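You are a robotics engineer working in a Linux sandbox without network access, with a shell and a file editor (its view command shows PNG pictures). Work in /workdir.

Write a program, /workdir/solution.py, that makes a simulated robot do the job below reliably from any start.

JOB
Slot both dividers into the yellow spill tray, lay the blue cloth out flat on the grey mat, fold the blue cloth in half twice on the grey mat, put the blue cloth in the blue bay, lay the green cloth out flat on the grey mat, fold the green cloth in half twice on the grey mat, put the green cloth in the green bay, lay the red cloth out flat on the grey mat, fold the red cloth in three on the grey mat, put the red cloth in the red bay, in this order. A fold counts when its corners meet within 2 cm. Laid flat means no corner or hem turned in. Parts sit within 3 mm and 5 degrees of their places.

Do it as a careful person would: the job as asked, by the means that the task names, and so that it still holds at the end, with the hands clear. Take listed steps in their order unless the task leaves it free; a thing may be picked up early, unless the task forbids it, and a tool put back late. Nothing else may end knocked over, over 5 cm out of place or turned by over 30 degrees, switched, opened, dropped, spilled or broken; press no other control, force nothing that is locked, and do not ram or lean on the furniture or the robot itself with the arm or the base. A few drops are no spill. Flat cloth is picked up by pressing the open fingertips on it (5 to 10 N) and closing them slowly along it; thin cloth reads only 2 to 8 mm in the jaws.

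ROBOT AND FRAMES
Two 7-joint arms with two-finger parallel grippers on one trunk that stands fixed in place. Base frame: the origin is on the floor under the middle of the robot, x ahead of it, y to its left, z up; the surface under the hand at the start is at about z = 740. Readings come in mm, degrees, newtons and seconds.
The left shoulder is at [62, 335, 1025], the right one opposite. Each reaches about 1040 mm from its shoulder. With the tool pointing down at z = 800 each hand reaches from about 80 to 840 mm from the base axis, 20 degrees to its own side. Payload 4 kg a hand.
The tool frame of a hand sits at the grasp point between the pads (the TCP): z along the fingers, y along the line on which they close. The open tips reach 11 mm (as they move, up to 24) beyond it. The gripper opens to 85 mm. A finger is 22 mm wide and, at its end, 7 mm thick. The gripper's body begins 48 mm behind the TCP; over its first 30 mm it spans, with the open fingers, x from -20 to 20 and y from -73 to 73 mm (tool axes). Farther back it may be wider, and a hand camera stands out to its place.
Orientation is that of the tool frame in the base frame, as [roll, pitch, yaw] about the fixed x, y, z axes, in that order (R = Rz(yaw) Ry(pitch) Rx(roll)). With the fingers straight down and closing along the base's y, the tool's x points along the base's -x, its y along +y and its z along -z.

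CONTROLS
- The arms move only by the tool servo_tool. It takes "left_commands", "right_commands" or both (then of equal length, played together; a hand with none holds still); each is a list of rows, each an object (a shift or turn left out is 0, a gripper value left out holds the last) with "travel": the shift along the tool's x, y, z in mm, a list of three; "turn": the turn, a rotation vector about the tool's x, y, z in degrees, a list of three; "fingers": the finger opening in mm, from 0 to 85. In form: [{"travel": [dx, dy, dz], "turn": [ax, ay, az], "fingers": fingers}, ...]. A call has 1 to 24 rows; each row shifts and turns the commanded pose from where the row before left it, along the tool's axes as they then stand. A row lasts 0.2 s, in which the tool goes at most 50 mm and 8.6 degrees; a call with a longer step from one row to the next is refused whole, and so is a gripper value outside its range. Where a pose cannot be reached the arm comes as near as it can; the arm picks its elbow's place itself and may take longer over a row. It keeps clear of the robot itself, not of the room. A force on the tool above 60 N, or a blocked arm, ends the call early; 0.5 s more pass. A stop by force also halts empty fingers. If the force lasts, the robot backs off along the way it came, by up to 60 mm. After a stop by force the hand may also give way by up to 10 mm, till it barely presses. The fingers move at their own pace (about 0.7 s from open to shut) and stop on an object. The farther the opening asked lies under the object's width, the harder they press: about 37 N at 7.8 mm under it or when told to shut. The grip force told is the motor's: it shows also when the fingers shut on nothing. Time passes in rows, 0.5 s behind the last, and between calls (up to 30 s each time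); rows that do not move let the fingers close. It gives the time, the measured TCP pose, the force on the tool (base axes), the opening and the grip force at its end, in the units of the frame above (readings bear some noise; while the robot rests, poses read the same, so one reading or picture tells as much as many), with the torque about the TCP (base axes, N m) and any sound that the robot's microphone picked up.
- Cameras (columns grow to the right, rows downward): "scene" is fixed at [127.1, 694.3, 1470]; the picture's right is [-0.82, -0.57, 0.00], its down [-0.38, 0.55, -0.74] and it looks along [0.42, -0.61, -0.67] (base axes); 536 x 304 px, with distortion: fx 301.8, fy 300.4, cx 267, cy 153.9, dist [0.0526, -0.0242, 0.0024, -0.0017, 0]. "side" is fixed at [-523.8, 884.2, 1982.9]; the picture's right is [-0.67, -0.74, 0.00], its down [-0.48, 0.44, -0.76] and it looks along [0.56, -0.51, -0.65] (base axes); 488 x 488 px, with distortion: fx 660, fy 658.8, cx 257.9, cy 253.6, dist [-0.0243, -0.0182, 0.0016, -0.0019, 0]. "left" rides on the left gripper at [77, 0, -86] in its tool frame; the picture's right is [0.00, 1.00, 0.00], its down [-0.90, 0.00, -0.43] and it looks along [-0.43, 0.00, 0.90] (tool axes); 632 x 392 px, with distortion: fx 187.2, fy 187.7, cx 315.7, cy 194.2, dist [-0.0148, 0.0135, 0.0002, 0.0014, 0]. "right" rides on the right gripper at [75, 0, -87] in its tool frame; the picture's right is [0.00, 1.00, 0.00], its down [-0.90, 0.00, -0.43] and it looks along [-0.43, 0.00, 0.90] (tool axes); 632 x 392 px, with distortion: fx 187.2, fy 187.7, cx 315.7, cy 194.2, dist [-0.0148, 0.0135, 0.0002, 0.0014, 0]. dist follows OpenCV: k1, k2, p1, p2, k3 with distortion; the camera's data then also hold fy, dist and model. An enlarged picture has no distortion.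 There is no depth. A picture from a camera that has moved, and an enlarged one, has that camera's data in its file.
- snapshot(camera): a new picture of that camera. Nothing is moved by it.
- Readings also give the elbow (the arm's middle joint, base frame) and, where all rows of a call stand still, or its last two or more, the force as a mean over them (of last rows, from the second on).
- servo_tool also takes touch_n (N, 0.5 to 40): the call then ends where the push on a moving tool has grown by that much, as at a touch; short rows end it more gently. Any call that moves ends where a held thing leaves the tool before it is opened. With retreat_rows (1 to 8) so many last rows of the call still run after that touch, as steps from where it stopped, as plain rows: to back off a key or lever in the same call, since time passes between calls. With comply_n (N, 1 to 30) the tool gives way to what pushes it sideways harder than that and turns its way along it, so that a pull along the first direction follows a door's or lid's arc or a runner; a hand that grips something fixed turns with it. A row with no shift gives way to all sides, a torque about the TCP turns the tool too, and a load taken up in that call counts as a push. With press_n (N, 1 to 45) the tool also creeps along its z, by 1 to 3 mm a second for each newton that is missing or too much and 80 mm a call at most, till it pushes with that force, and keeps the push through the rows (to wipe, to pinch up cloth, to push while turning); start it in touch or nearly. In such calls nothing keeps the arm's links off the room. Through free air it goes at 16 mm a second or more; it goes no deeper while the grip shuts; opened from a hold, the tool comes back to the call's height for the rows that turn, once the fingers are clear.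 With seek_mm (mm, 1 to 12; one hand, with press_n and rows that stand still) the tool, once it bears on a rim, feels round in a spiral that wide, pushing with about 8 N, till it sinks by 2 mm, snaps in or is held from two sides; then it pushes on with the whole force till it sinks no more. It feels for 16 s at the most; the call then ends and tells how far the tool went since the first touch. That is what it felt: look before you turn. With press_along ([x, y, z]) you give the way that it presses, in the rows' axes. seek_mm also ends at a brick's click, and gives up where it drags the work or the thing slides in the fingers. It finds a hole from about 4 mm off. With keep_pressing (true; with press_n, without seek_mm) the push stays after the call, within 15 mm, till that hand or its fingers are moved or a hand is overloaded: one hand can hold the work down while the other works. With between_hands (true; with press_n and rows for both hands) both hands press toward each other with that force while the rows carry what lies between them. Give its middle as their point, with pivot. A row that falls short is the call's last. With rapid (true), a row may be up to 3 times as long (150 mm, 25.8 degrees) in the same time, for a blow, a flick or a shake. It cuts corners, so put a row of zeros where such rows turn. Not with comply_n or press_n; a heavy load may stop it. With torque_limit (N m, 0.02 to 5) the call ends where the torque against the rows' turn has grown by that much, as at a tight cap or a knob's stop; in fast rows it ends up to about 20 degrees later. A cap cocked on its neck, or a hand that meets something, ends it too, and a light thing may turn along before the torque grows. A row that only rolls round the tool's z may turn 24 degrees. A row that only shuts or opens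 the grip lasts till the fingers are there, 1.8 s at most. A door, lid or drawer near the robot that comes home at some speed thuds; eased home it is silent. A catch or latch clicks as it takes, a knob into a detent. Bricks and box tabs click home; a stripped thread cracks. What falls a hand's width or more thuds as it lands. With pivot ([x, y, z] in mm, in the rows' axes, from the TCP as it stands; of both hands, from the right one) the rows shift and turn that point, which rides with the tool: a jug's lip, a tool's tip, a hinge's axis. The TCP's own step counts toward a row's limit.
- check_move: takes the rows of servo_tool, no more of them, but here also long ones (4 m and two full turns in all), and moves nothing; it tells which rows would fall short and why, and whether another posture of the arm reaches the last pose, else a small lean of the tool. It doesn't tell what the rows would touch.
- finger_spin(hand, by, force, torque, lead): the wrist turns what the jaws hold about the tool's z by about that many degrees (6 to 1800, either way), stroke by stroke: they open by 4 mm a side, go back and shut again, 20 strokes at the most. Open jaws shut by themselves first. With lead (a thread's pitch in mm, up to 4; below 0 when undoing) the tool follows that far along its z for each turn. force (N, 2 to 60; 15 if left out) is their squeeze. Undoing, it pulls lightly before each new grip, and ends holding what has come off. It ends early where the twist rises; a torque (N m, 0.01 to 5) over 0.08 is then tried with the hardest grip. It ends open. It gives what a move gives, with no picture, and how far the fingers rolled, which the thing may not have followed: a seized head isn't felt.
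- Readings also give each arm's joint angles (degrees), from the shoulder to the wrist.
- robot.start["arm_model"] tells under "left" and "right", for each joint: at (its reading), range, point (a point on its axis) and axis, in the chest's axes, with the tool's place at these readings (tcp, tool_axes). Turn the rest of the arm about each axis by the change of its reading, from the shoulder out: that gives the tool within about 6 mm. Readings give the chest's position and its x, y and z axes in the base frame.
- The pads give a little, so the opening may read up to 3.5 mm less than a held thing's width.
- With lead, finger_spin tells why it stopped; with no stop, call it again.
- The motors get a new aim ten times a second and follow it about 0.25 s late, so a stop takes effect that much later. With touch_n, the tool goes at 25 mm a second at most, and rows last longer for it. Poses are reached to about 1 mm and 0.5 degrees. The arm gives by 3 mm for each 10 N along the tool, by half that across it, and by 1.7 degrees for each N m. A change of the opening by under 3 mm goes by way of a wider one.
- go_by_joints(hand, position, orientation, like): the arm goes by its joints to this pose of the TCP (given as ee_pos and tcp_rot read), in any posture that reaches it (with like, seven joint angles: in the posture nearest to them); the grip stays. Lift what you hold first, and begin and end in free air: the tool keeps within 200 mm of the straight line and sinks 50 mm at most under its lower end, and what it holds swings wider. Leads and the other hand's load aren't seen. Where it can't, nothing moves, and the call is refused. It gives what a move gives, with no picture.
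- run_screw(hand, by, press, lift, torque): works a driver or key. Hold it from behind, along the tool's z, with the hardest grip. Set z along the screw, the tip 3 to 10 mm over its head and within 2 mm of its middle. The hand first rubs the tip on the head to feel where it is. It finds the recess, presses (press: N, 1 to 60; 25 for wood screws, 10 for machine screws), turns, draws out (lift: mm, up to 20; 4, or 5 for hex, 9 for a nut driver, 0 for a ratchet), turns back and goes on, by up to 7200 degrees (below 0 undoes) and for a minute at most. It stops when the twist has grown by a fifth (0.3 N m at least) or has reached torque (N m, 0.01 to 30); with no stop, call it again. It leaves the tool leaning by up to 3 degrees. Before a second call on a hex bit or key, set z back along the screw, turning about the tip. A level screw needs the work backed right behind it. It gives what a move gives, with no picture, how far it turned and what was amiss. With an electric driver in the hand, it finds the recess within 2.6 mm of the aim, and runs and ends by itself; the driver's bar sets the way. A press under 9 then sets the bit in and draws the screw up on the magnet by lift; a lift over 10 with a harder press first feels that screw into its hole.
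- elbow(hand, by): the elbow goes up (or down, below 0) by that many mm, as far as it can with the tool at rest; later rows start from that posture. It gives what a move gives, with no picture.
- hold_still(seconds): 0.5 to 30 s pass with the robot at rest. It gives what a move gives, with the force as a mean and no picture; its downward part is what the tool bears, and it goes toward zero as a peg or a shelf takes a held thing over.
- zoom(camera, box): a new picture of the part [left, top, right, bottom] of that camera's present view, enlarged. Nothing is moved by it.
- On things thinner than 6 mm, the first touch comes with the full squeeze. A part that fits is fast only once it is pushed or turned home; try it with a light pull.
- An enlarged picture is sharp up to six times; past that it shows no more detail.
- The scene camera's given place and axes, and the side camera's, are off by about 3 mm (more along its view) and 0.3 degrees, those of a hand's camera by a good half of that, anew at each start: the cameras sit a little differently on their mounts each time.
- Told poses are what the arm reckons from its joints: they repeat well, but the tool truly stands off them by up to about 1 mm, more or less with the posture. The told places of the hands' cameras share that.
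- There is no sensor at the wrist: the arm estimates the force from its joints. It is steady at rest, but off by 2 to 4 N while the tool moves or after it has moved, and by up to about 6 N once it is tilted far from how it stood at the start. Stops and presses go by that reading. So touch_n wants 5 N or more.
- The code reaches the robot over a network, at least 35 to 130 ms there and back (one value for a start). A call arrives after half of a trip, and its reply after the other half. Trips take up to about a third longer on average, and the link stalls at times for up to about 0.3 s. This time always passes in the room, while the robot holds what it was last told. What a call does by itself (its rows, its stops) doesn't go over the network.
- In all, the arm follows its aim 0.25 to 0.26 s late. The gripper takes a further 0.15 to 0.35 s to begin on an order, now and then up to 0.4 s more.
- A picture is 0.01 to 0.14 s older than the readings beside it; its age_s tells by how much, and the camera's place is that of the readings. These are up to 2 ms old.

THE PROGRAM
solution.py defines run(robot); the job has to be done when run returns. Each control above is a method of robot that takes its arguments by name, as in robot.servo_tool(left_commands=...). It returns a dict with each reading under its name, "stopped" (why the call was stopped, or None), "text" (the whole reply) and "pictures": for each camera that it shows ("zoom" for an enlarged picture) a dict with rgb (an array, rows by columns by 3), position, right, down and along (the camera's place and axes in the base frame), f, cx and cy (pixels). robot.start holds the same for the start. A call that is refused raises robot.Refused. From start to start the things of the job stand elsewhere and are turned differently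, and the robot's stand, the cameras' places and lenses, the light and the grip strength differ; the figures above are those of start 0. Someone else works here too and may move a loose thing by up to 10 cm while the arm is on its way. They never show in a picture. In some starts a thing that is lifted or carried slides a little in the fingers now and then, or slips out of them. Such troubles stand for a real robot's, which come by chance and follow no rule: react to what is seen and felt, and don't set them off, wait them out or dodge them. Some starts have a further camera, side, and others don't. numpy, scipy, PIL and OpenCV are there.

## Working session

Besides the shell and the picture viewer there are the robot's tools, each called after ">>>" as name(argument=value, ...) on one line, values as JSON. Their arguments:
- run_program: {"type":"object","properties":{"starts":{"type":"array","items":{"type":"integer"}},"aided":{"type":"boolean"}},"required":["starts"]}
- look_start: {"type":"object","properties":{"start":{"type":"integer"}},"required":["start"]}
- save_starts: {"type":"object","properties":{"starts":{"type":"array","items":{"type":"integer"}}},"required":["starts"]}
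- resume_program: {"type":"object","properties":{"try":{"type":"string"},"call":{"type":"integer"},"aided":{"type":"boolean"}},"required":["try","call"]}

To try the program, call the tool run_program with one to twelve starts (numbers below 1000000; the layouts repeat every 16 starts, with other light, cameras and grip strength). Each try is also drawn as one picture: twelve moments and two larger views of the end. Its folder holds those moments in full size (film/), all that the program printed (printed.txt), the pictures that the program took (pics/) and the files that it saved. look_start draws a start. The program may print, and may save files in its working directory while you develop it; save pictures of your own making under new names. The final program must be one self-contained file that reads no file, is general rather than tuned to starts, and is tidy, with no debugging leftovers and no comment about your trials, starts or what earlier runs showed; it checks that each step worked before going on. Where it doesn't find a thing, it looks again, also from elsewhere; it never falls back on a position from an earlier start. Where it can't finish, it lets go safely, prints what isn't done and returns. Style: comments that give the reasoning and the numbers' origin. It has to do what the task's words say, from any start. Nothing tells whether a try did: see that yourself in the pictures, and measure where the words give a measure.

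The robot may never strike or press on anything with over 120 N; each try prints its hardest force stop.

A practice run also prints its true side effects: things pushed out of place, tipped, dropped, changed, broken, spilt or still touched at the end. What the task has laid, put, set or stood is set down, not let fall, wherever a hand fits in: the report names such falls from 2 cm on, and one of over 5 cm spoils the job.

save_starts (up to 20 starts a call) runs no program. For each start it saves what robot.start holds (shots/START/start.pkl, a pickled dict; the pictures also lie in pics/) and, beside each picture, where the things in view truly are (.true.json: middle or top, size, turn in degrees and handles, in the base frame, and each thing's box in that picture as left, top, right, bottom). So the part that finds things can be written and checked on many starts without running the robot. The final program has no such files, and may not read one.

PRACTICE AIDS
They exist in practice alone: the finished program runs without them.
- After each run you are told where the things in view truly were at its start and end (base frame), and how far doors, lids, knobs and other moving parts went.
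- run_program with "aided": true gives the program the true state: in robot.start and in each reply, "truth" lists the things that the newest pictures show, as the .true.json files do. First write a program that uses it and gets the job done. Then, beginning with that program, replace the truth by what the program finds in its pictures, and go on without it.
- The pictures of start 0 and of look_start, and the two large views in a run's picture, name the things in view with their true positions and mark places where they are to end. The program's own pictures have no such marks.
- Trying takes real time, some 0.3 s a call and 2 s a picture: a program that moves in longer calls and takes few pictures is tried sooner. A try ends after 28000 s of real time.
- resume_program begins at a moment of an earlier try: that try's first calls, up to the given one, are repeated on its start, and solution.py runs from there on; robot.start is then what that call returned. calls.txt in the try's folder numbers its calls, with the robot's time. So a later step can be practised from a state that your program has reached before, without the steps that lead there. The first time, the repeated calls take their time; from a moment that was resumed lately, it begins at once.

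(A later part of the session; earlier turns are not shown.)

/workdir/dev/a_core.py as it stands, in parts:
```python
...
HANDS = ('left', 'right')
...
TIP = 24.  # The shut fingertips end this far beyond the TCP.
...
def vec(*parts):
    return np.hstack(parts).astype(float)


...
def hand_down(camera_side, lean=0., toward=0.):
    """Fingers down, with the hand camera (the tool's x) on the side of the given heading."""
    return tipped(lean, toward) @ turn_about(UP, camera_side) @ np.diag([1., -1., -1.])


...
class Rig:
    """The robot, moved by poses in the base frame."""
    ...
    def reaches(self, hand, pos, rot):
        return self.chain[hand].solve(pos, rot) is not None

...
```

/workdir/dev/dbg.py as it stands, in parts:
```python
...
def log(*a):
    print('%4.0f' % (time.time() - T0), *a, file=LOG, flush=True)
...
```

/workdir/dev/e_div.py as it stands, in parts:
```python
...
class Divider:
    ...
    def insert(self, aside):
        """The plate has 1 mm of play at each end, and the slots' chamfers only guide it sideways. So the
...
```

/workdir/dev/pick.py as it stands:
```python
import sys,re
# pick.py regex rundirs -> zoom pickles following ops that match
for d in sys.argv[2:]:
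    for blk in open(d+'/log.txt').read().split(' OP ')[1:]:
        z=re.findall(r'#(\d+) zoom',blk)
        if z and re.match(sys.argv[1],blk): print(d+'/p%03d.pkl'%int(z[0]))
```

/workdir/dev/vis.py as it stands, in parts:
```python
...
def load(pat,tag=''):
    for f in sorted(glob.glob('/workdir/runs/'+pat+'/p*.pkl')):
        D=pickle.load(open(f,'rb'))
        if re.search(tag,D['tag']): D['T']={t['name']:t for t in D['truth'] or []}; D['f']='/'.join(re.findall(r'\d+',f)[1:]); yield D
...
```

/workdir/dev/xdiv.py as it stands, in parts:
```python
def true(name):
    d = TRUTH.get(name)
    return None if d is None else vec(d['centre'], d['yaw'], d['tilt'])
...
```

View /tmp/m.png

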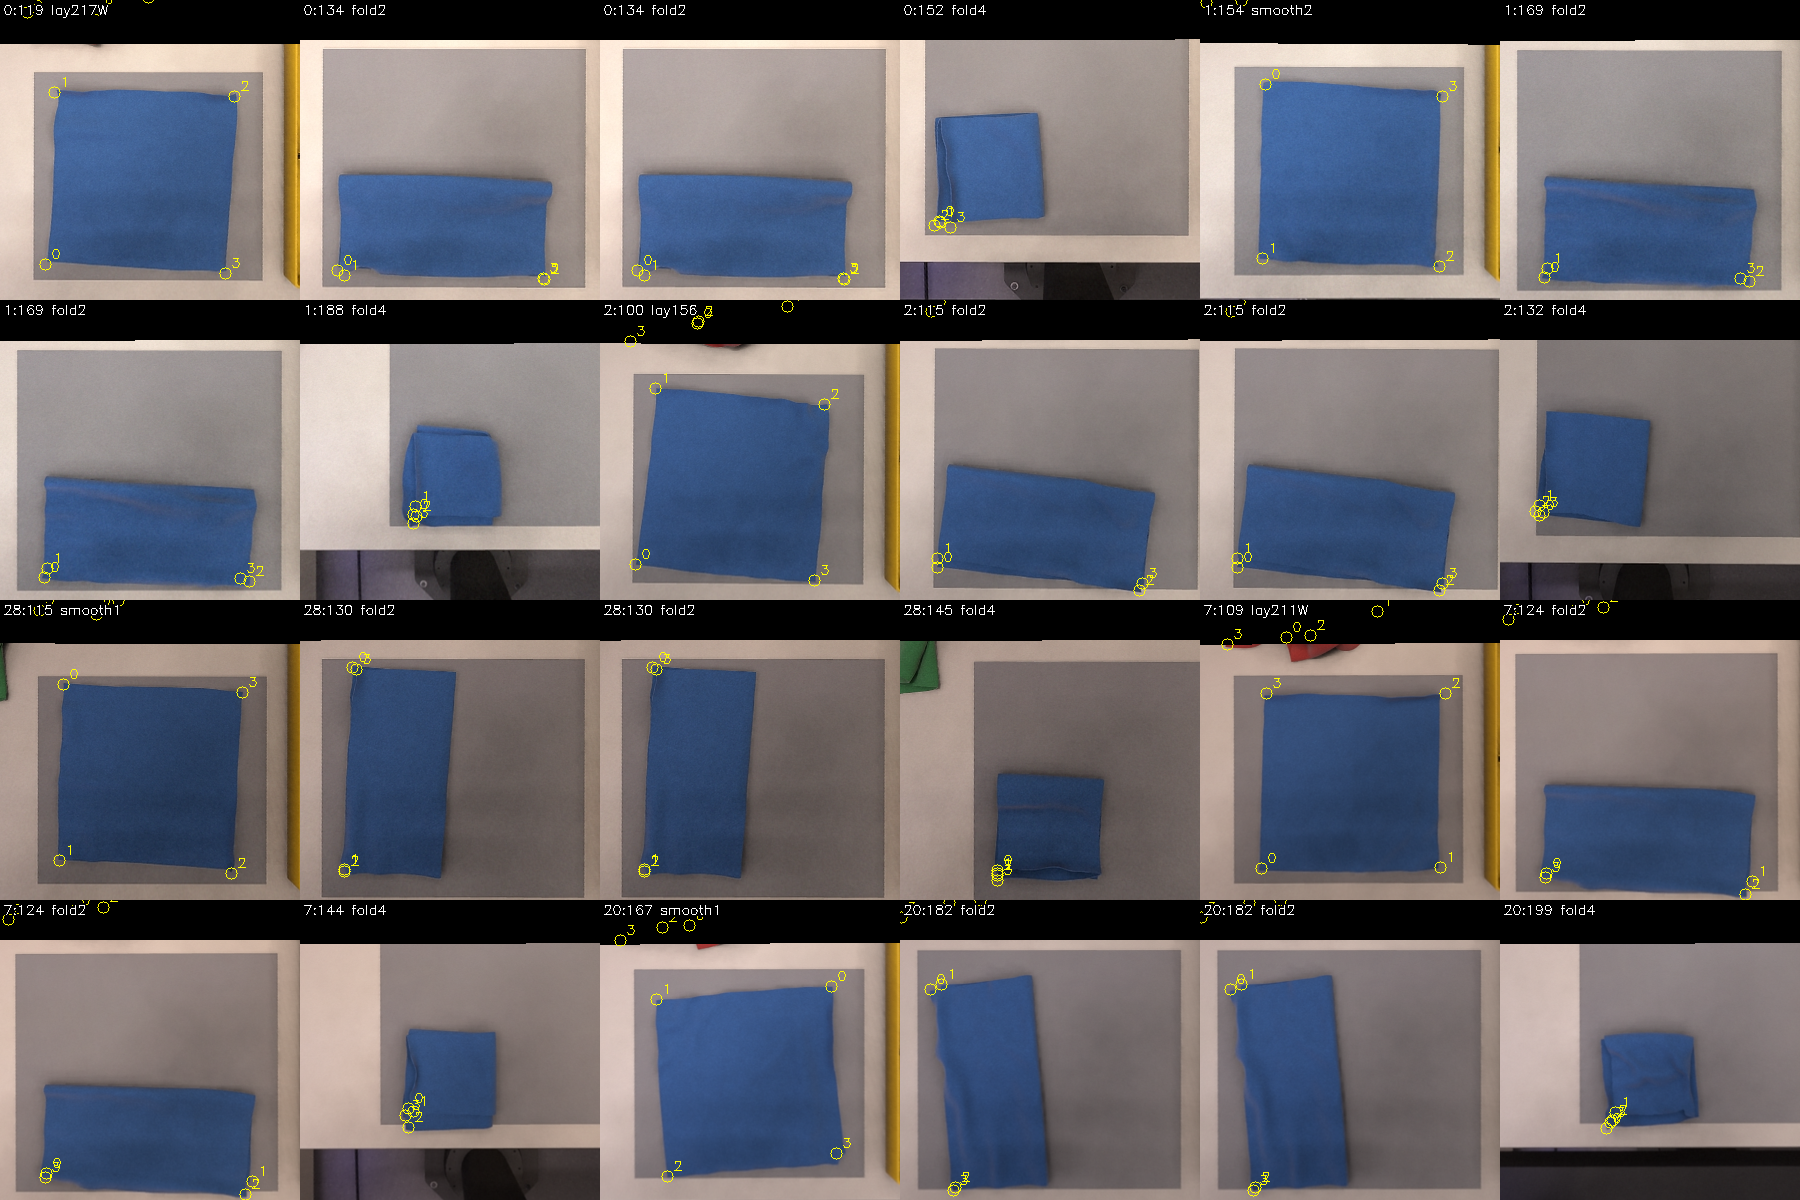

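```bash
cd /workdir && cat dev/old_halve.py; grep -n "def drag_out" -A28 dev/old2_d_cloth.py; grep -n "def lay_flat" -A32 dev/old2_d_cloth.py; cat dev/fake.py; grep -n "def spot_cloth" -A14 dev/c_see.py; grep -n "def spot_mat" -A30 dev/c_see.py
```

```text
    def halve(self, grips, middle, ahead, half, end):
        """Lift the cloth by grips on the line on which it is to be folded, so that both halves
        hang down, and trail them onto the mat, the crease going ahead to the place `end`."""
        jobs, hang = [], half - 20
        swing = wrap(heading(normal(ahead)) - heading(grips[0].point - grips[-1].point), 180) if len(grips) > 1 else 0
        for grip in grips:
            aside = turn_about(UP, swing)[:2, :2] @ (grip.point - middle)
            aside = aside - ahead * (aside @ ahead)
            back = heading(-ahead)
            track = [(grip.point, hang + 15, 0)]
            track += [(end + aside - (20 + s * hang) * ahead, 5 + z * hang, swing, slant, back) for s, z, slant in (
                (1.15, 1.1, 0), (0.95, 0.9, 0), (0.6, 0.6, 10), (0.2, 0.25, P['slant']), (0, 0.03, P['slant']))]
            jobs.append((grip, track))
        orders = (HANDS, HANDS[::-1]) if len(grips) > 1 else (HANDS[:1], HANDS[1:])
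        plan = self.plan([(0, dict(zip(order, jobs)), None) for order in orders])
        if plan is None or not self.pinch(plan[0]):
            return False
        self.carry(plan[0], 25)
        rig = self.rig
        rig.set_fingers(plan[0], 20)
        rig.move({h: [(rig.pos(h) + vec(25 * ahead, 18), None), (rig.pos(h) + vec(25 * ahead, 90), None)] for h in plan[0]}, step=25)
        self.place = end - half / 2 * ahead
        return True

134:    def drag_out(self, point, inward):
135-        """Lift the cloth by one place till it hangs free, and trail it across the mat."""
136-        x, choices = np.clip(self.mat[0], 400, 450), []
137-        for turned, (hand, side) in itertools.product((0, 45, -45, 90), (('left', 1), ('right', -1))):
138-            direction = along(heading(inward) + turned)
139-            grip = Grip(point - 22 * direction, direction, 44, outside=0)
140-            swing = wrap(-90 - heading(direction), 180)
141-            path = ((330, norm(self.size)), (20, 90), (-120, 8)) if side > 0 else ((-190, norm(self.size) + 10), (60, 100), (200, 8))
142-            track = [(point, 150, 0)] + [(vec(x, self.mat[1] + y), z, swing) for y, z in path]
143-            choices.append((abs(turned) / 3 + 40 * (side < 0), {hand: (grip, track)}, None))
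144-        plan = self.plan(choices)
145-        if plan is None:
146-            return False
147-        if self.pinch(plan[0]):
148-            self.carry(plan[0], 42)
149-            hand = next(iter(plan[0]))
150-            self.rig.set_fingers([hand], 40)
151-            self.rig.move({hand: (self.rig.pos(hand) + 75 * UP, None)})
152-            self.place, self.held = self.mat + 45 * Y, self.rig.pos(hand)[:2]
153-        return True
154-
155-    def lay(self, grips, spacing, hem):
156-        """Lift the cloth by two places of a hem, the first at a corner and the second `spacing` mm
157-        along it, and trail it onto the mat. `hem` is the hem's length if both are at corners."""
158-        choices = []
159-        for ahead, pair in itertools.product((X, -Y), (grips, grips[::-1])):
160-            swing = wrap(heading(ahead) + 90 - heading(pair[0].point - pair[1].point))
161-            # The mat is longer along y, and so the cloth is to lie.
162-            wide, deep = self.size[::-1] if ahead[0] else self.size
234:    def lay_flat(self):
235-        smoothed, dragged = False, False
236-        for _ in range(12):
237-            shape = self.look()
238-            sides, corners = self.flaws(shape)
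239-            if sides < 18 and self.on_mat(shape) and shape.area > 0.92 * self.size.prod():
240-                if sides < 15 and corners.max() < (10 if smoothed else 6):
241-                    return shape
242-                if not smoothed:
243-                    self.smooth([(q, unit(q - shape.centre)) for q, m in zip(shape.quad, corners) if m > 5])
244-                    smoothed = True
245-                    continue
246-            smoothed = False
247-            if dragged:
248-                # What hung lowest is a corner of the cloth's own, and what was held is bunched up.
249-                for corner in shape.corners:
250-                    distance = norm(corner['tip'] - self.held)
251-                    corner['doubt'] *= 0.5 if distance > 0.82 * norm(self.size) else 2 if distance < 50 else 1
252-            # Dragging by one corner again and again rolls the cloth up, so after it any hem will do.
253-            hems = [h for h in self.hems(shape) if h[0] > (-50 if dragged else 50)]
254-            dragged = not any(self.lay(*h[1:]) for h in hems[:8])
255-            if dragged:
256-                for corner in sorted(shape.corners, key=lambda c: c['doubt']):
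257-                    inward = unit(corner['sides'][1] + corner['sides'][-1])
258-                    if self.drag_out(corner['tip'] + 18 * inward, inward):
259-                        break
260-        raise Trouble('the %s cloth does not lie flat' % self.colour)
261-
262-    # -- folding and stowing
263-
264-    def fold(self, a, b, to_a, to_b, layers, double=False):
265-        """Take the edge a-b (the cloth lies to its left) over to to_a-to_b, where `layers` will then lie."""
266-        e, to_e = unit(b - a), unit(to_b - to_a)
# kinematic stand-in for catching crashes: replays stored pictures
import pickle,sys,os,glob,numpy as np
from scipy.spatial.transform import Rotation as Ro
class Refused(Exception): pass
class Fake:
    Refused=Refused
    def __init__(s,n,pics):
        s.start=pickle.load(open(f'/workdir/shots/{n}/start.pkl','rb')); s.pics=[pickle.load(open(p,'rb')) for p in pics]; s.k=0
        s.start['truth']=s.pics[0]['truth']+[t for f in glob.glob(f'/workdir/shots/{n}/pics/*.true.json') for t in __import__('json').load(open(f))['things']]
        s.r={k:v for k,v in s.start.items() if k not in('pictures','truth')}; s.r['text']=''
    def servo_tool(s,left_commands=None,right_commands=None,**k):
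        s.r=dict(s.r)
        for h,rows in(('left',left_commands),('right',right_commands)):
            if not rows: continue
            assert len(rows)<=24
            p=np.array(s.r[h+'_ee_pos']);R=Ro.from_euler('xyz',s.r[h+'_tcp_rot'],degrees=True)
            for w in rows:
                t=np.array(w.get('travel',[0,0,0.]));u=np.array(w.get('turn',[0,0,0.]))
                assert np.linalg.norm(t)<=50 and np.linalg.norm(u)<=8.6,(t,u)
                p=p+R.apply(t);R=R*Ro.from_rotvec(u,degrees=True)
                if 'fingers' in w: s.r[h+'_finger_gap']=max(w['fingers'],2)
            s.r[h+'_ee_pos']=p.tolist();s.r[h+'_tcp_rot']=R.as_euler('xyz',degrees=True).tolist()
        return s.r
    def go_by_joints(s,hand,position,orientation,like):
        s.r=dict(s.r);s.r[hand+'_ee_pos']=position;s.r[hand+'_tcp_rot']=orientation;s.r[hand+'_joint angles']=like;return s.r
    def zoom(s,camera,box):
        D=s.pics[min(s.k,len(s.pics)-1)];s.k+=1
        return dict(s.r,pictures={'zoom':D['pic']},truth=D['truth'])
    def snapshot(s,camera): return dict(s.r,pictures={camera:s.start['pictures'][camera]})
if __name__=='__main__':
    os.chdir('/tmp'); os.makedirs('fake_start1',exist_ok=True); os.chdir('fake_start1')
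    G={}; exec(open('/workdir/solution.py').read(),G); G['run'](Fake(int(sys.argv[1]),['/workdir/'+p for p in sys.argv[2:]]))
105:def spot_cloth(pic, colour, keep_out):
106-    """About where the cloth lies, or None."""
107-    plan = table_plan(pic, TABLE + 10, 3.)
108-    mask = ndimage.binary_closing(plan.map(colour_strength(pic['rgb'], colour)) > 0.42) & ~keep_out(plan.xy)
109-    points = largest_patch(plan, mask, 3000, 1.3 * np.prod(CLOTHS[colour]))
110-    return None if points is None else (points.min(0) + points.max(0)) / 2
111-
112-
113-def fit_divider(pic, length, guess, foot):
114-    # Its faces are lit unlike each other; clipped, they look alike.
115-    dark = darkness(pic)
116-    return fit_outline(pic, np.minimum(dark, np.median(dark) + 0.8), lambda p: block(p, vec(length, THICK, HIGH), foot), guess, contrast=0.12)
117-
118-
119-def spot_divider(pic, length, keep_out):
90:def spot_mat(pic):
91-    """The middle of the mat's top, or None: a rectangle whose four sides are all darker than the table beside them."""
92-    plan = table_plan(pic, MAT_TOP, 3.)
93-    grey = plan.map(darkness(pic))
94-    plain = ndimage.binary_erosion(plan.seen & (plan.map(np.abs(tints(pic['rgb'])).max(-1)) < 0.3), iterations=2)
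95-    sides = []
96-    for axis, side in itertools.product((0, 1), (-1, 1)):
97-        step = np.clip(np.roll(grey, side, 1 - axis) - np.roll(grey, -side, 1 - axis), -0.1, 0.1) * plain
98-        step = ndimage.uniform_filter1d(step, int(MAT[1 - axis] / plan.cell), axis)
99-        sides.append(ndimage.maximum_filter1d(np.roll(step, -side * round(MAT[axis] / 2 / plan.cell), 1 - axis), 3, 1 - axis))
100-    guess = vec(plan.xy[np.unravel_index(np.sum(sides, 0).argmax(), grey.shape)], 0, 0)
101-    place, share = fit_outline(pic, darkness(pic), lambda p: block(p, vec(MAT, 0), MAT_TOP + p[3]), guess, contrast=0.07)
102-    return vec(place[:2], MAT_TOP + place[3]) if share > 0.45 and abs(place[3]) < 15 else None
103-
104-
105-def spot_cloth(pic, colour, keep_out):
106-    """About where the cloth lies, or None."""
107-    plan = table_plan(pic, TABLE + 10, 3.)
108-    mask = ndimage.binary_closing(plan.map(colour_strength(pic['rgb'], colour)) > 0.42) & ~keep_out(plan.xy)
109-    points = largest_patch(plan, mask, 3000, 1.3 * np.prod(CLOTHS[colour]))
110-    return None if points is None else (points.min(0) + points.max(0)) / 2
111-
112-
113-def fit_divider(pic, length, guess, foot):
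114-    # Its faces are lit unlike each other; clipped, they look alike.
115-    dark = darkness(pic)
116-    return fit_outline(pic, np.minimum(dark, np.median(dark) + 0.8), lambda p: block(p, vec(length, THICK, HIGH), foot), guess, contrast=0.12)
117-
118-
119-def spot_divider(pic, length, keep_out):
120-    """The (x, y, heading) of a divider that stands on its edge, or None: a thin dark line of its length."""
```

```bash
cd /workdir && cat > /tmp/reach.py <<'E'
import sys,pickle; sys.path.insert(0,'/workdir/dev')
from a_core import *
class S: pass
s=S(); s.start=pickle.load(open('/workdir/shots/0/start.pkl','rb')); rig=Rig(s)
def tip_pose(point, z, rot): return vec(point, z + 11 * abs(rot[2, 0]) + 7 * abs(rot[2, 1])) - TIP * rot[:, 2], rot
mats=set()
import glob,json
for k in range(16):
    f=glob.glob('/workdir/shots/%d/pics/*scene*.true.json'%k)[0]
    for t in json.load(open(f))['things']:
        if t['name']=='grey mat': print(k,t['top'][:2],end='; ')
print()
# max lean (fingers pointing toward `toward`), camera on either side
for toward,name in ((0,'+x'),(180,'-x'),(90,'+y'),(-90,'-y')):
  for h in HANDS:
    print('fingers toward',name,h)
    for x in (260,310,360,420,480,540,600):
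        row=[]
        for y in (-170,-100,-30,40,110,180,240):
            r=[]
            for side in (90,-90):
                best=-1
                for lean in range(0,65,5):
                    rot=hand_down(toward+side,lean,toward)
                    if rig.reaches(h,*tip_pose(vec(x,y),750,rot)): best=lean
                r.append(best)
            row.append('%2d/%2d'%tuple(r))
        print('  ',x,*row)
E
python3 /tmp/reach.py
```

```text
0 [425.0, 60.0]; 1 [475.0, 10.0]; 2 [475.0, -40.0]; 3 [475.0, 10.0]; 4 [375.0, 110.0]; 5 [475.0, 10.0]; 6 [425.0, 60.0]; 7 [475.0, 60.0]; 8 [475.0, 10.0]; 9 [425.0, 110.0]; 10 [425.0, 10.0]; 11 [425.0, -40.0]; 12 [475.0, 10.0]; 13 [425.0, 10.0]; 14 [425.0, 60.0]; 15 [425.0, 10.0]; 
fingers toward +x left
   260 60/60 60/60 60/60 60/60  0/ 5 -1/-1 -1/-1
   310 60/60 60/60 60/60 60/60  5/10  0/ 0 -1/-1
   360 60/60 60/60 60/60 60/60 20/20  5/10  5/ 5
   420 60/60 60/60 60/60 60/60 30/30 20/20 15/15
   480 60/60 60/60 60/60 60/60 45/45 30/30 25/20
   540 60/60 60/60 60/60 60/60 60/60 45/40 35/25
   600 60/60 60/60 60/60 60/60 60/60 55/40 50/30
fingers toward +x right
   260 -1/-1  5/ 0 60/60 60/60 60/60 60/60 60/60
   310  0/ 0 15/15 60/60 60/60 60/60 60/60 60/60
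   360 10/ 5 20/20 60/60 60/60 60/60 60/60 60/60
   420 20/20 35/35 60/60 60/60 60/60 60/60 60/60
   480 30/30 60/60 60/60 60/60 60/60 60/60 60/60
   540 45/45 60/60 60/60 60/60 60/60 60/60 60/60
   600 45/55 60/60 60/60 60/60 60/60 60/60 60/60
fingers toward -x left
   260 60/60 60/60 60/60 60/60 60/60 60/60 60/60
   310 50/50 60/60 60/60 60/60 60/60 60/60 60/60
   360 40/40 50/50 55/55 60/60 60/60 60/60 60/60
   420 25/25 40/40 45/45 50/50 55/55 55/55 55/55
   480 15/15 25/25 35/35 40/40 45/45 45/45 50/50
   540  5/ 5 15/15 25/25 30/30 35/35 35/35 40/40
   600 -1/-1  5/ 5 15/15 20/20 25/25 30/30 30/30
fingers toward -x right
   260 60/60 60/60 60/60 60/60 60/60 60/60 45/45
   310 60/60 60/60 60/60 60/60 55/55 50/50 35/35
   360 60/60 60/60 60/60 55/55 50/50 35/40 25/25
   420 55/55 55/55 50/50 45/45 40/40 25/25 10/10
   480 45/45 45/45 40/40 35/35 25/25 15/15  0/ 0
   540 35/35 35/35 30/30 25/25 15/15  5/ 5 -1/-1
   600 25/25 25/25 20/20 10/10  5/ 5 -1/-1 -1/-1
fingers toward +y left
   260 30/30 45/45 55/55 60/60 60/60 60/60 60/60
   310 30/30 40/40 50/50 60/60 60/60 60/60 60/60
   360 25/25 40/40 50/50 60/60 60/60 60/60 60/60
   420 20/20 35/35 45/45 55/55 60/60 60/60 60/60
   480 15/15 25/25 40/40 50/50 60/60 60/60 60/60
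   540  5/ 5 15/15 30/30 45/45 60/60 60/60 60/60
   600 -1/-1  5/ 5 20/20 35/35 50/50 55/60 60/60
fingers toward +y right
   260 -1/-1  5/ 5 15/15 30/30 45/45 60/60 60/60
   310 60/60 15/15 30/30 60/60 60/60 60/60 60/60
   360 60/60 60/60 60/60 60/60 60/60 60/60 60/60
   420 60/60 60/60 60/60 60/60 60/60 60/60 60/60
   480 60/60 60/60 60/60 60/60 60/60 60/60 60/60
   540 60/60 60/60 60/60 60/60 60/60 60/60 60/60
   600 60/60 60/60 60/60 60/60 60/60 60/60 60/60
fingers toward -y left
   260 60/60 40/40 25/25 15/15  5/ 0 -1/-1 60/60
   310 60/60 60/60 40/40 25/25 15/15 60/60 60/60
   360 60/60 60/60 60/60 60/60 60/60 60/60 60/60
   420 60/60 60/60 60/60 60/60 60/60 60/60 60/60
   480 60/60 60/60 60/60 60/60 60/60 60/60 60/60
   540 60/60 60/60 60/60 60/60 60/60 60/60 60/60
   600 60/60 60/60 60/60 60/60 60/60 60/60 60/60
fingers toward -y right
   260 60/60 60/60 60/60 55/55 40/40 30/30 20/20
   310 60/60 60/60 60/60 50/50 40/40 30/30 15/15
   360 60/60 60/60 60/60 50/50 35/35 25/25 15/15
   420 60/60 60/60 55/55 45/45 30/30 20/20  5/ 5
   480 60/60 60/60 50/50 40/40 25/25 10/10  0/ 0
   540 60/60 55/55 45/45 30/30 15/15  5/ 5 -1/-1
   600 60/60 45/45 30/30 15/15  5/ 5 -1/-1 -1/-1
```

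```bash
cd /workdir && for d in runs/032_* runs/02[0-5]_*; do python3 - $d <<'E'
import sys,re
d=sys.argv[1]
try: t=open(d+'/log.txt').read()
except: sys.exit()
o=[]
for blk in t.split(' OP ')[1:]:
    n=blk.split('\n')[0]; st=re.findall(r'STATE (\S+) (\S+)',blk)
    if st and n.startswith(('fold','halv','mid')): o.append('%s:%d'%(n,float(st[0][1])-741))
if o: print(d[5:],*o[:8])
E
done | head -50; python3 dev/pick.py fold2 runs/032_start0; ls runs/021_start1 | head -40
```

```text
032_start0 fold2:22 fold4:22
032_start1 fold2:21 fold4:29
032_start2 fold2:15 fold4:20
032_start20 fold2:16 fold4:22 fold2:27
032_start24 fold2:18 fold4:26 fold2:17 fold4:26 fold2:16 fold4:33
032_start28 fold2:14 fold4:20
032_start30 fold2:16 fold4:19 fold2:32 fold4:29 fold2:40
032_start4 fold2:19 fold4:24 fold2:16 fold4:20
032_start5 fold2:27 fold2:15 fold4:25 fold2:19 fold4:22
032_start7 fold2:13 fold4:19
020_start0 fold1 p1 t4 b40:26 fold2 p0 t2 b34:42 fold1 p1 t4 b40:16 fold2 p1 t4 b40:18
020_start1 fold1 p0 t4 b40:14 fold2 p1 t2 b34:22 fold1 p0 t4 b34:23 fold2 p0 t4 b34:27
020_start11 fold1 p0 t2 b40:26 fold2 p0 t4 b40:31
020_start2 fold1 p1 t2 b34:13 fold2 p0 t2 b40:19
020_start4 fold1 p1 t4 b40:15 fold2 p1 t4 b40:31 fold1 p1 t4 b40:18 fold2 p0 t4 b40:19
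020_start7 fold1 p1 t4 b40:21 fold2 p1 t4 b40:23 fold1 p0 t2 b40:18 fold2 p1 t2 b34:15
021_start1 fold1:14
025_start1 fold2:131
runs/032_start0/p134.pkl
calls.txt
film
film.png
log.txt
p002.pkl
p006.pkl
p007.pkl
p009.pkl
p010.pkl
p011.pkl
p017.pkl
p018.pkl
pics
printed.txt
solution.py
```

```bash
cd /workdir && grep -h -A14 "OP stow" runs/032_start0/log.txt runs/032_start24/log.txt runs/032_start1/log.txt runs/032_start2/log.txt | grep -v "  K \[" | cut -c1-230 | head -50; python3 - <<'E'
import pickle
s=pickle.load(open('/workdir/shots/0/start.pkl','rb')); print(s['arm_model']['right']['range'])
E
```

```text
 652 OP stow
 653 PLAN [('right', 3)]
 657 #153 t=325.9  L p=[421.2 397.7 959.8] F=[-2.3 -0.4 -0.4] gap=52.0 q=[  5  14  19 108  -5  59  17] R p=[365.9  92.7 836.2] F=[ 1.  -0.3  0.4] gap=46.0 q=[ 49  40  -7  90   4  47 -53] 
 661 #154 t=326.9  R p=[364.3  91.8 766.4] F=[-0.3 -0.6  1. ] gap=46.0 q=[ 49  47  -6  93   4  38 -53] 
 671 #155 t=329.0 {'press_n': 7.0} R p=[363.9  92.7 765.2] F=[-2.1 -2.   6.3] gap=46.4 q=[ 49  47  -6  93   4  38 -53] 
 682 #156 t=331.9 {'press_n': 7.0} R p=[363.5 113.8 769.3] F=[ 0.6 -3.7  7.2] gap=8.8 q=[ 51  48  -6  89   4  41 -54] 
 698 #157 t=335.5  R p=[ 369.6 -148.   814.2] F=[0.5 3.9 3.6] gap=7.5 q=[-31  44 -47 131 -10  13   4] !! the right upper arm leant on something, up to 46 N | hardest press of base, trunk or arm so far: 32 N | stopped in row 15 (ri
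 705 #158 t=337.2  R p=[ 365.4 -137.1  814. ] F=[ 0.4 -1.2  1.4] gap=7.5 q=[-29  44 -47 131 -10  12   4] !! the right upper arm leant on something, up to 61 N | hardest press of base, trunk or arm so far: 57 N | stopped in row 2 (
 710 #159 t=338.2  R p=[ 366.4 -149.9  815.2] F=[1.3 0.8 1.6] gap=7.5 q=[-31  44 -47 131  -9  14   5] !! the right upper arm leant on something, up to 30 N | hardest press of base, trunk or arm so far: 57 N | stopped in row 3 (rig
--
1921 OP stow
1921 PLAN [('right', 3)]
1927 #326 t=715.2  L p=[419.6 351.7 959.3] F=[ 1.5  1.3 -0.3] gap=52.6 q=[  1  13   6 109  -1  58   5] R p=[399.4  16.9 835.8] F=[ 0.1 -2.3 -0.5] gap=46.1 q=[ 39  37  -8  98   4  44 -46] 
1930 #327 t=716.2  R p=[399.9  17.9 766.4] F=[-0.9  0.1  2.3] gap=46.1 q=[ 39  44  -8 100   5  34 -46] 
1948 #328 t=718.4 {'press_n': 7.0} R p=[399.8  17.9 765.5] F=[-1.7 -0.8  6.7] gap=46.4 q=[ 39  44  -8 100   5  34 -46] 
1973 #329 t=721.5 {'press_n': 7.0} R p=[399.6  38.3 769.2] F=[ 0.2 -4.6  8.4] gap=6.5 q=[ 41  45  -7  97   5  36 -47] 
1997 #330 t=725.0  R p=[ 420.6 -221.4  812.5] F=[-0.1  0.1  0. ] gap=5.8 q=[-41  47 -46 121  -4  26   9] !! the right upper arm leant on something, up to 37 N | stopped in row 15 (right hand): the arm was blocked (upper arm on som
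2004 #331 t=726.1  R p=[ 419.  -229.2  816.9] F=[-0.7  0.5 -0.1] gap=5.8 q=[-42  46 -45 120  -4  28   9] !! the right upper arm leant on something, up to 55 N | hardest press of base, trunk or arm so far: 43 N | stopped in row 3 (
2012 #332 t=727.2  R p=[ 419.2 -237.1  814.3] F=[ 0.3 -0.2  0.2] gap=5.8 q=[-42  46 -45 120  -3  28  10] !! the right upper arm leant on something, up to 60 N | hardest press of base, trunk or arm so far: 51 N | stopped in row 3 (
--
2683 OP stow
2683 PLAN [('right', 3)]
2688 #438 t=963.5  L p=[419.6 352.4 960.6] F=[ 1.6 -0.6  0.8] gap=52.6 q=[ -2  12   2 109   0  58   4] R p=[541.4  29.3 836.4] F=[-0.6  1.6  0.1] gap=46.4 q=[ 35  49  -1  70  -2  59 -35] !! hardest press of base, trunk or arm so f
2694 #439 t=965.3  R p=[543.9  30.  765.8] F=[-0.3  0.  -0.1] gap=46.4 q=[ 35  55  -1  72  -2  51 -34] !! hardest press of base, trunk or arm so far: 51 N
2701 #440 t=967.5 {'press_n': 7.0} R p=[544.1  30.4 764.2] F=[ 0.5 -2.3  7.3] gap=47.2 q=[ 35  55  -1  73  -2  50 -34] !! hardest press of base, trunk or arm so far: 51 N
2714 #441 t=971.0 {'press_n': 7.0} R p=[545.5  51.2 768.2] F=[-0.2 -4.6  7.7] gap=10.8 q=[ 36  56  -1  69  -2  53 -36] !! hardest press of base, trunk or arm so far: 51 N
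2739 #442 t=975.9  R p=[ 590.7 -299.   773.7] F=[-0.7  0.  -0.3] gap=10.4 q=[-1 48 -5 88  1 44 -3] !! hardest press of base, trunk or arm so far: 51 N
2739    corner in tool right [ 65.2 -62.4  16. ]
2744 #443 t=977.1  R p=[ 590.5 -299.   773.8] F=[-0.7  0.9 -0.1] gap=30.2 q=[-2 48 -5 88  1 44 -2] !! hardest press of base, trunk or arm so far: 51 N
--
 538 OP stow
 539 PLAN [('right', 3)]
 544 #133 t=281.4  L p=[419.8 297.3 959.5] F=[-0.4  0.3  2.6] gap=51.9 q=[  0  13  -5 109   1  58  -6] R p=[406.3  -0.4 834.1] F=[0.8 2.  0.8] gap=46.1 q=[ 39  36  -5  99   2  43 -49] 
 546 #134 t=282.4  R p=[405.4   1.  766.1] F=[-0.1  0.3  0.2] gap=46.1 q=[ 39  43  -4 102   1  33 -49] 
 556 #135 t=284.5 {'press_n': 7.0} R p=[405.8   1.2 765.2] F=[-1.3 -1.5  6.8] gap=46.8 q=[ 39  43  -4 102   1  32 -49] 
 572 #136 t=287.5 {'press_n': 7.0} R p=[409.2  21.  769.1] F=[-1.  -4.9  7.3] gap=3.6 q=[ 41  44  -4  98   1  36 -50] 
 606 #137 t=292.5  R p=[ 422.6 -355.7  773.3] F=[ 2.4 -0.8  2.2] gap=3.2 q=[-18  36 -15 121  14  24  -7] 
 606    corner in tool right [-61.6 -78.8  17.9]
 616 #138 t=294.6  R p=[ 421.8 -354.3  772.5] F=[ 1.  -0.3  1.3] gap=30.4 q=[-18  36 -15 122  14  24  -7] 
[[-175.0, 175.0], [-126.0, 126.0], [-175.0, 175.0], [2.0, 145.0], [-175.0, 175.0], [-117.0, 117.0], [-175.0, 175.0]]
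```

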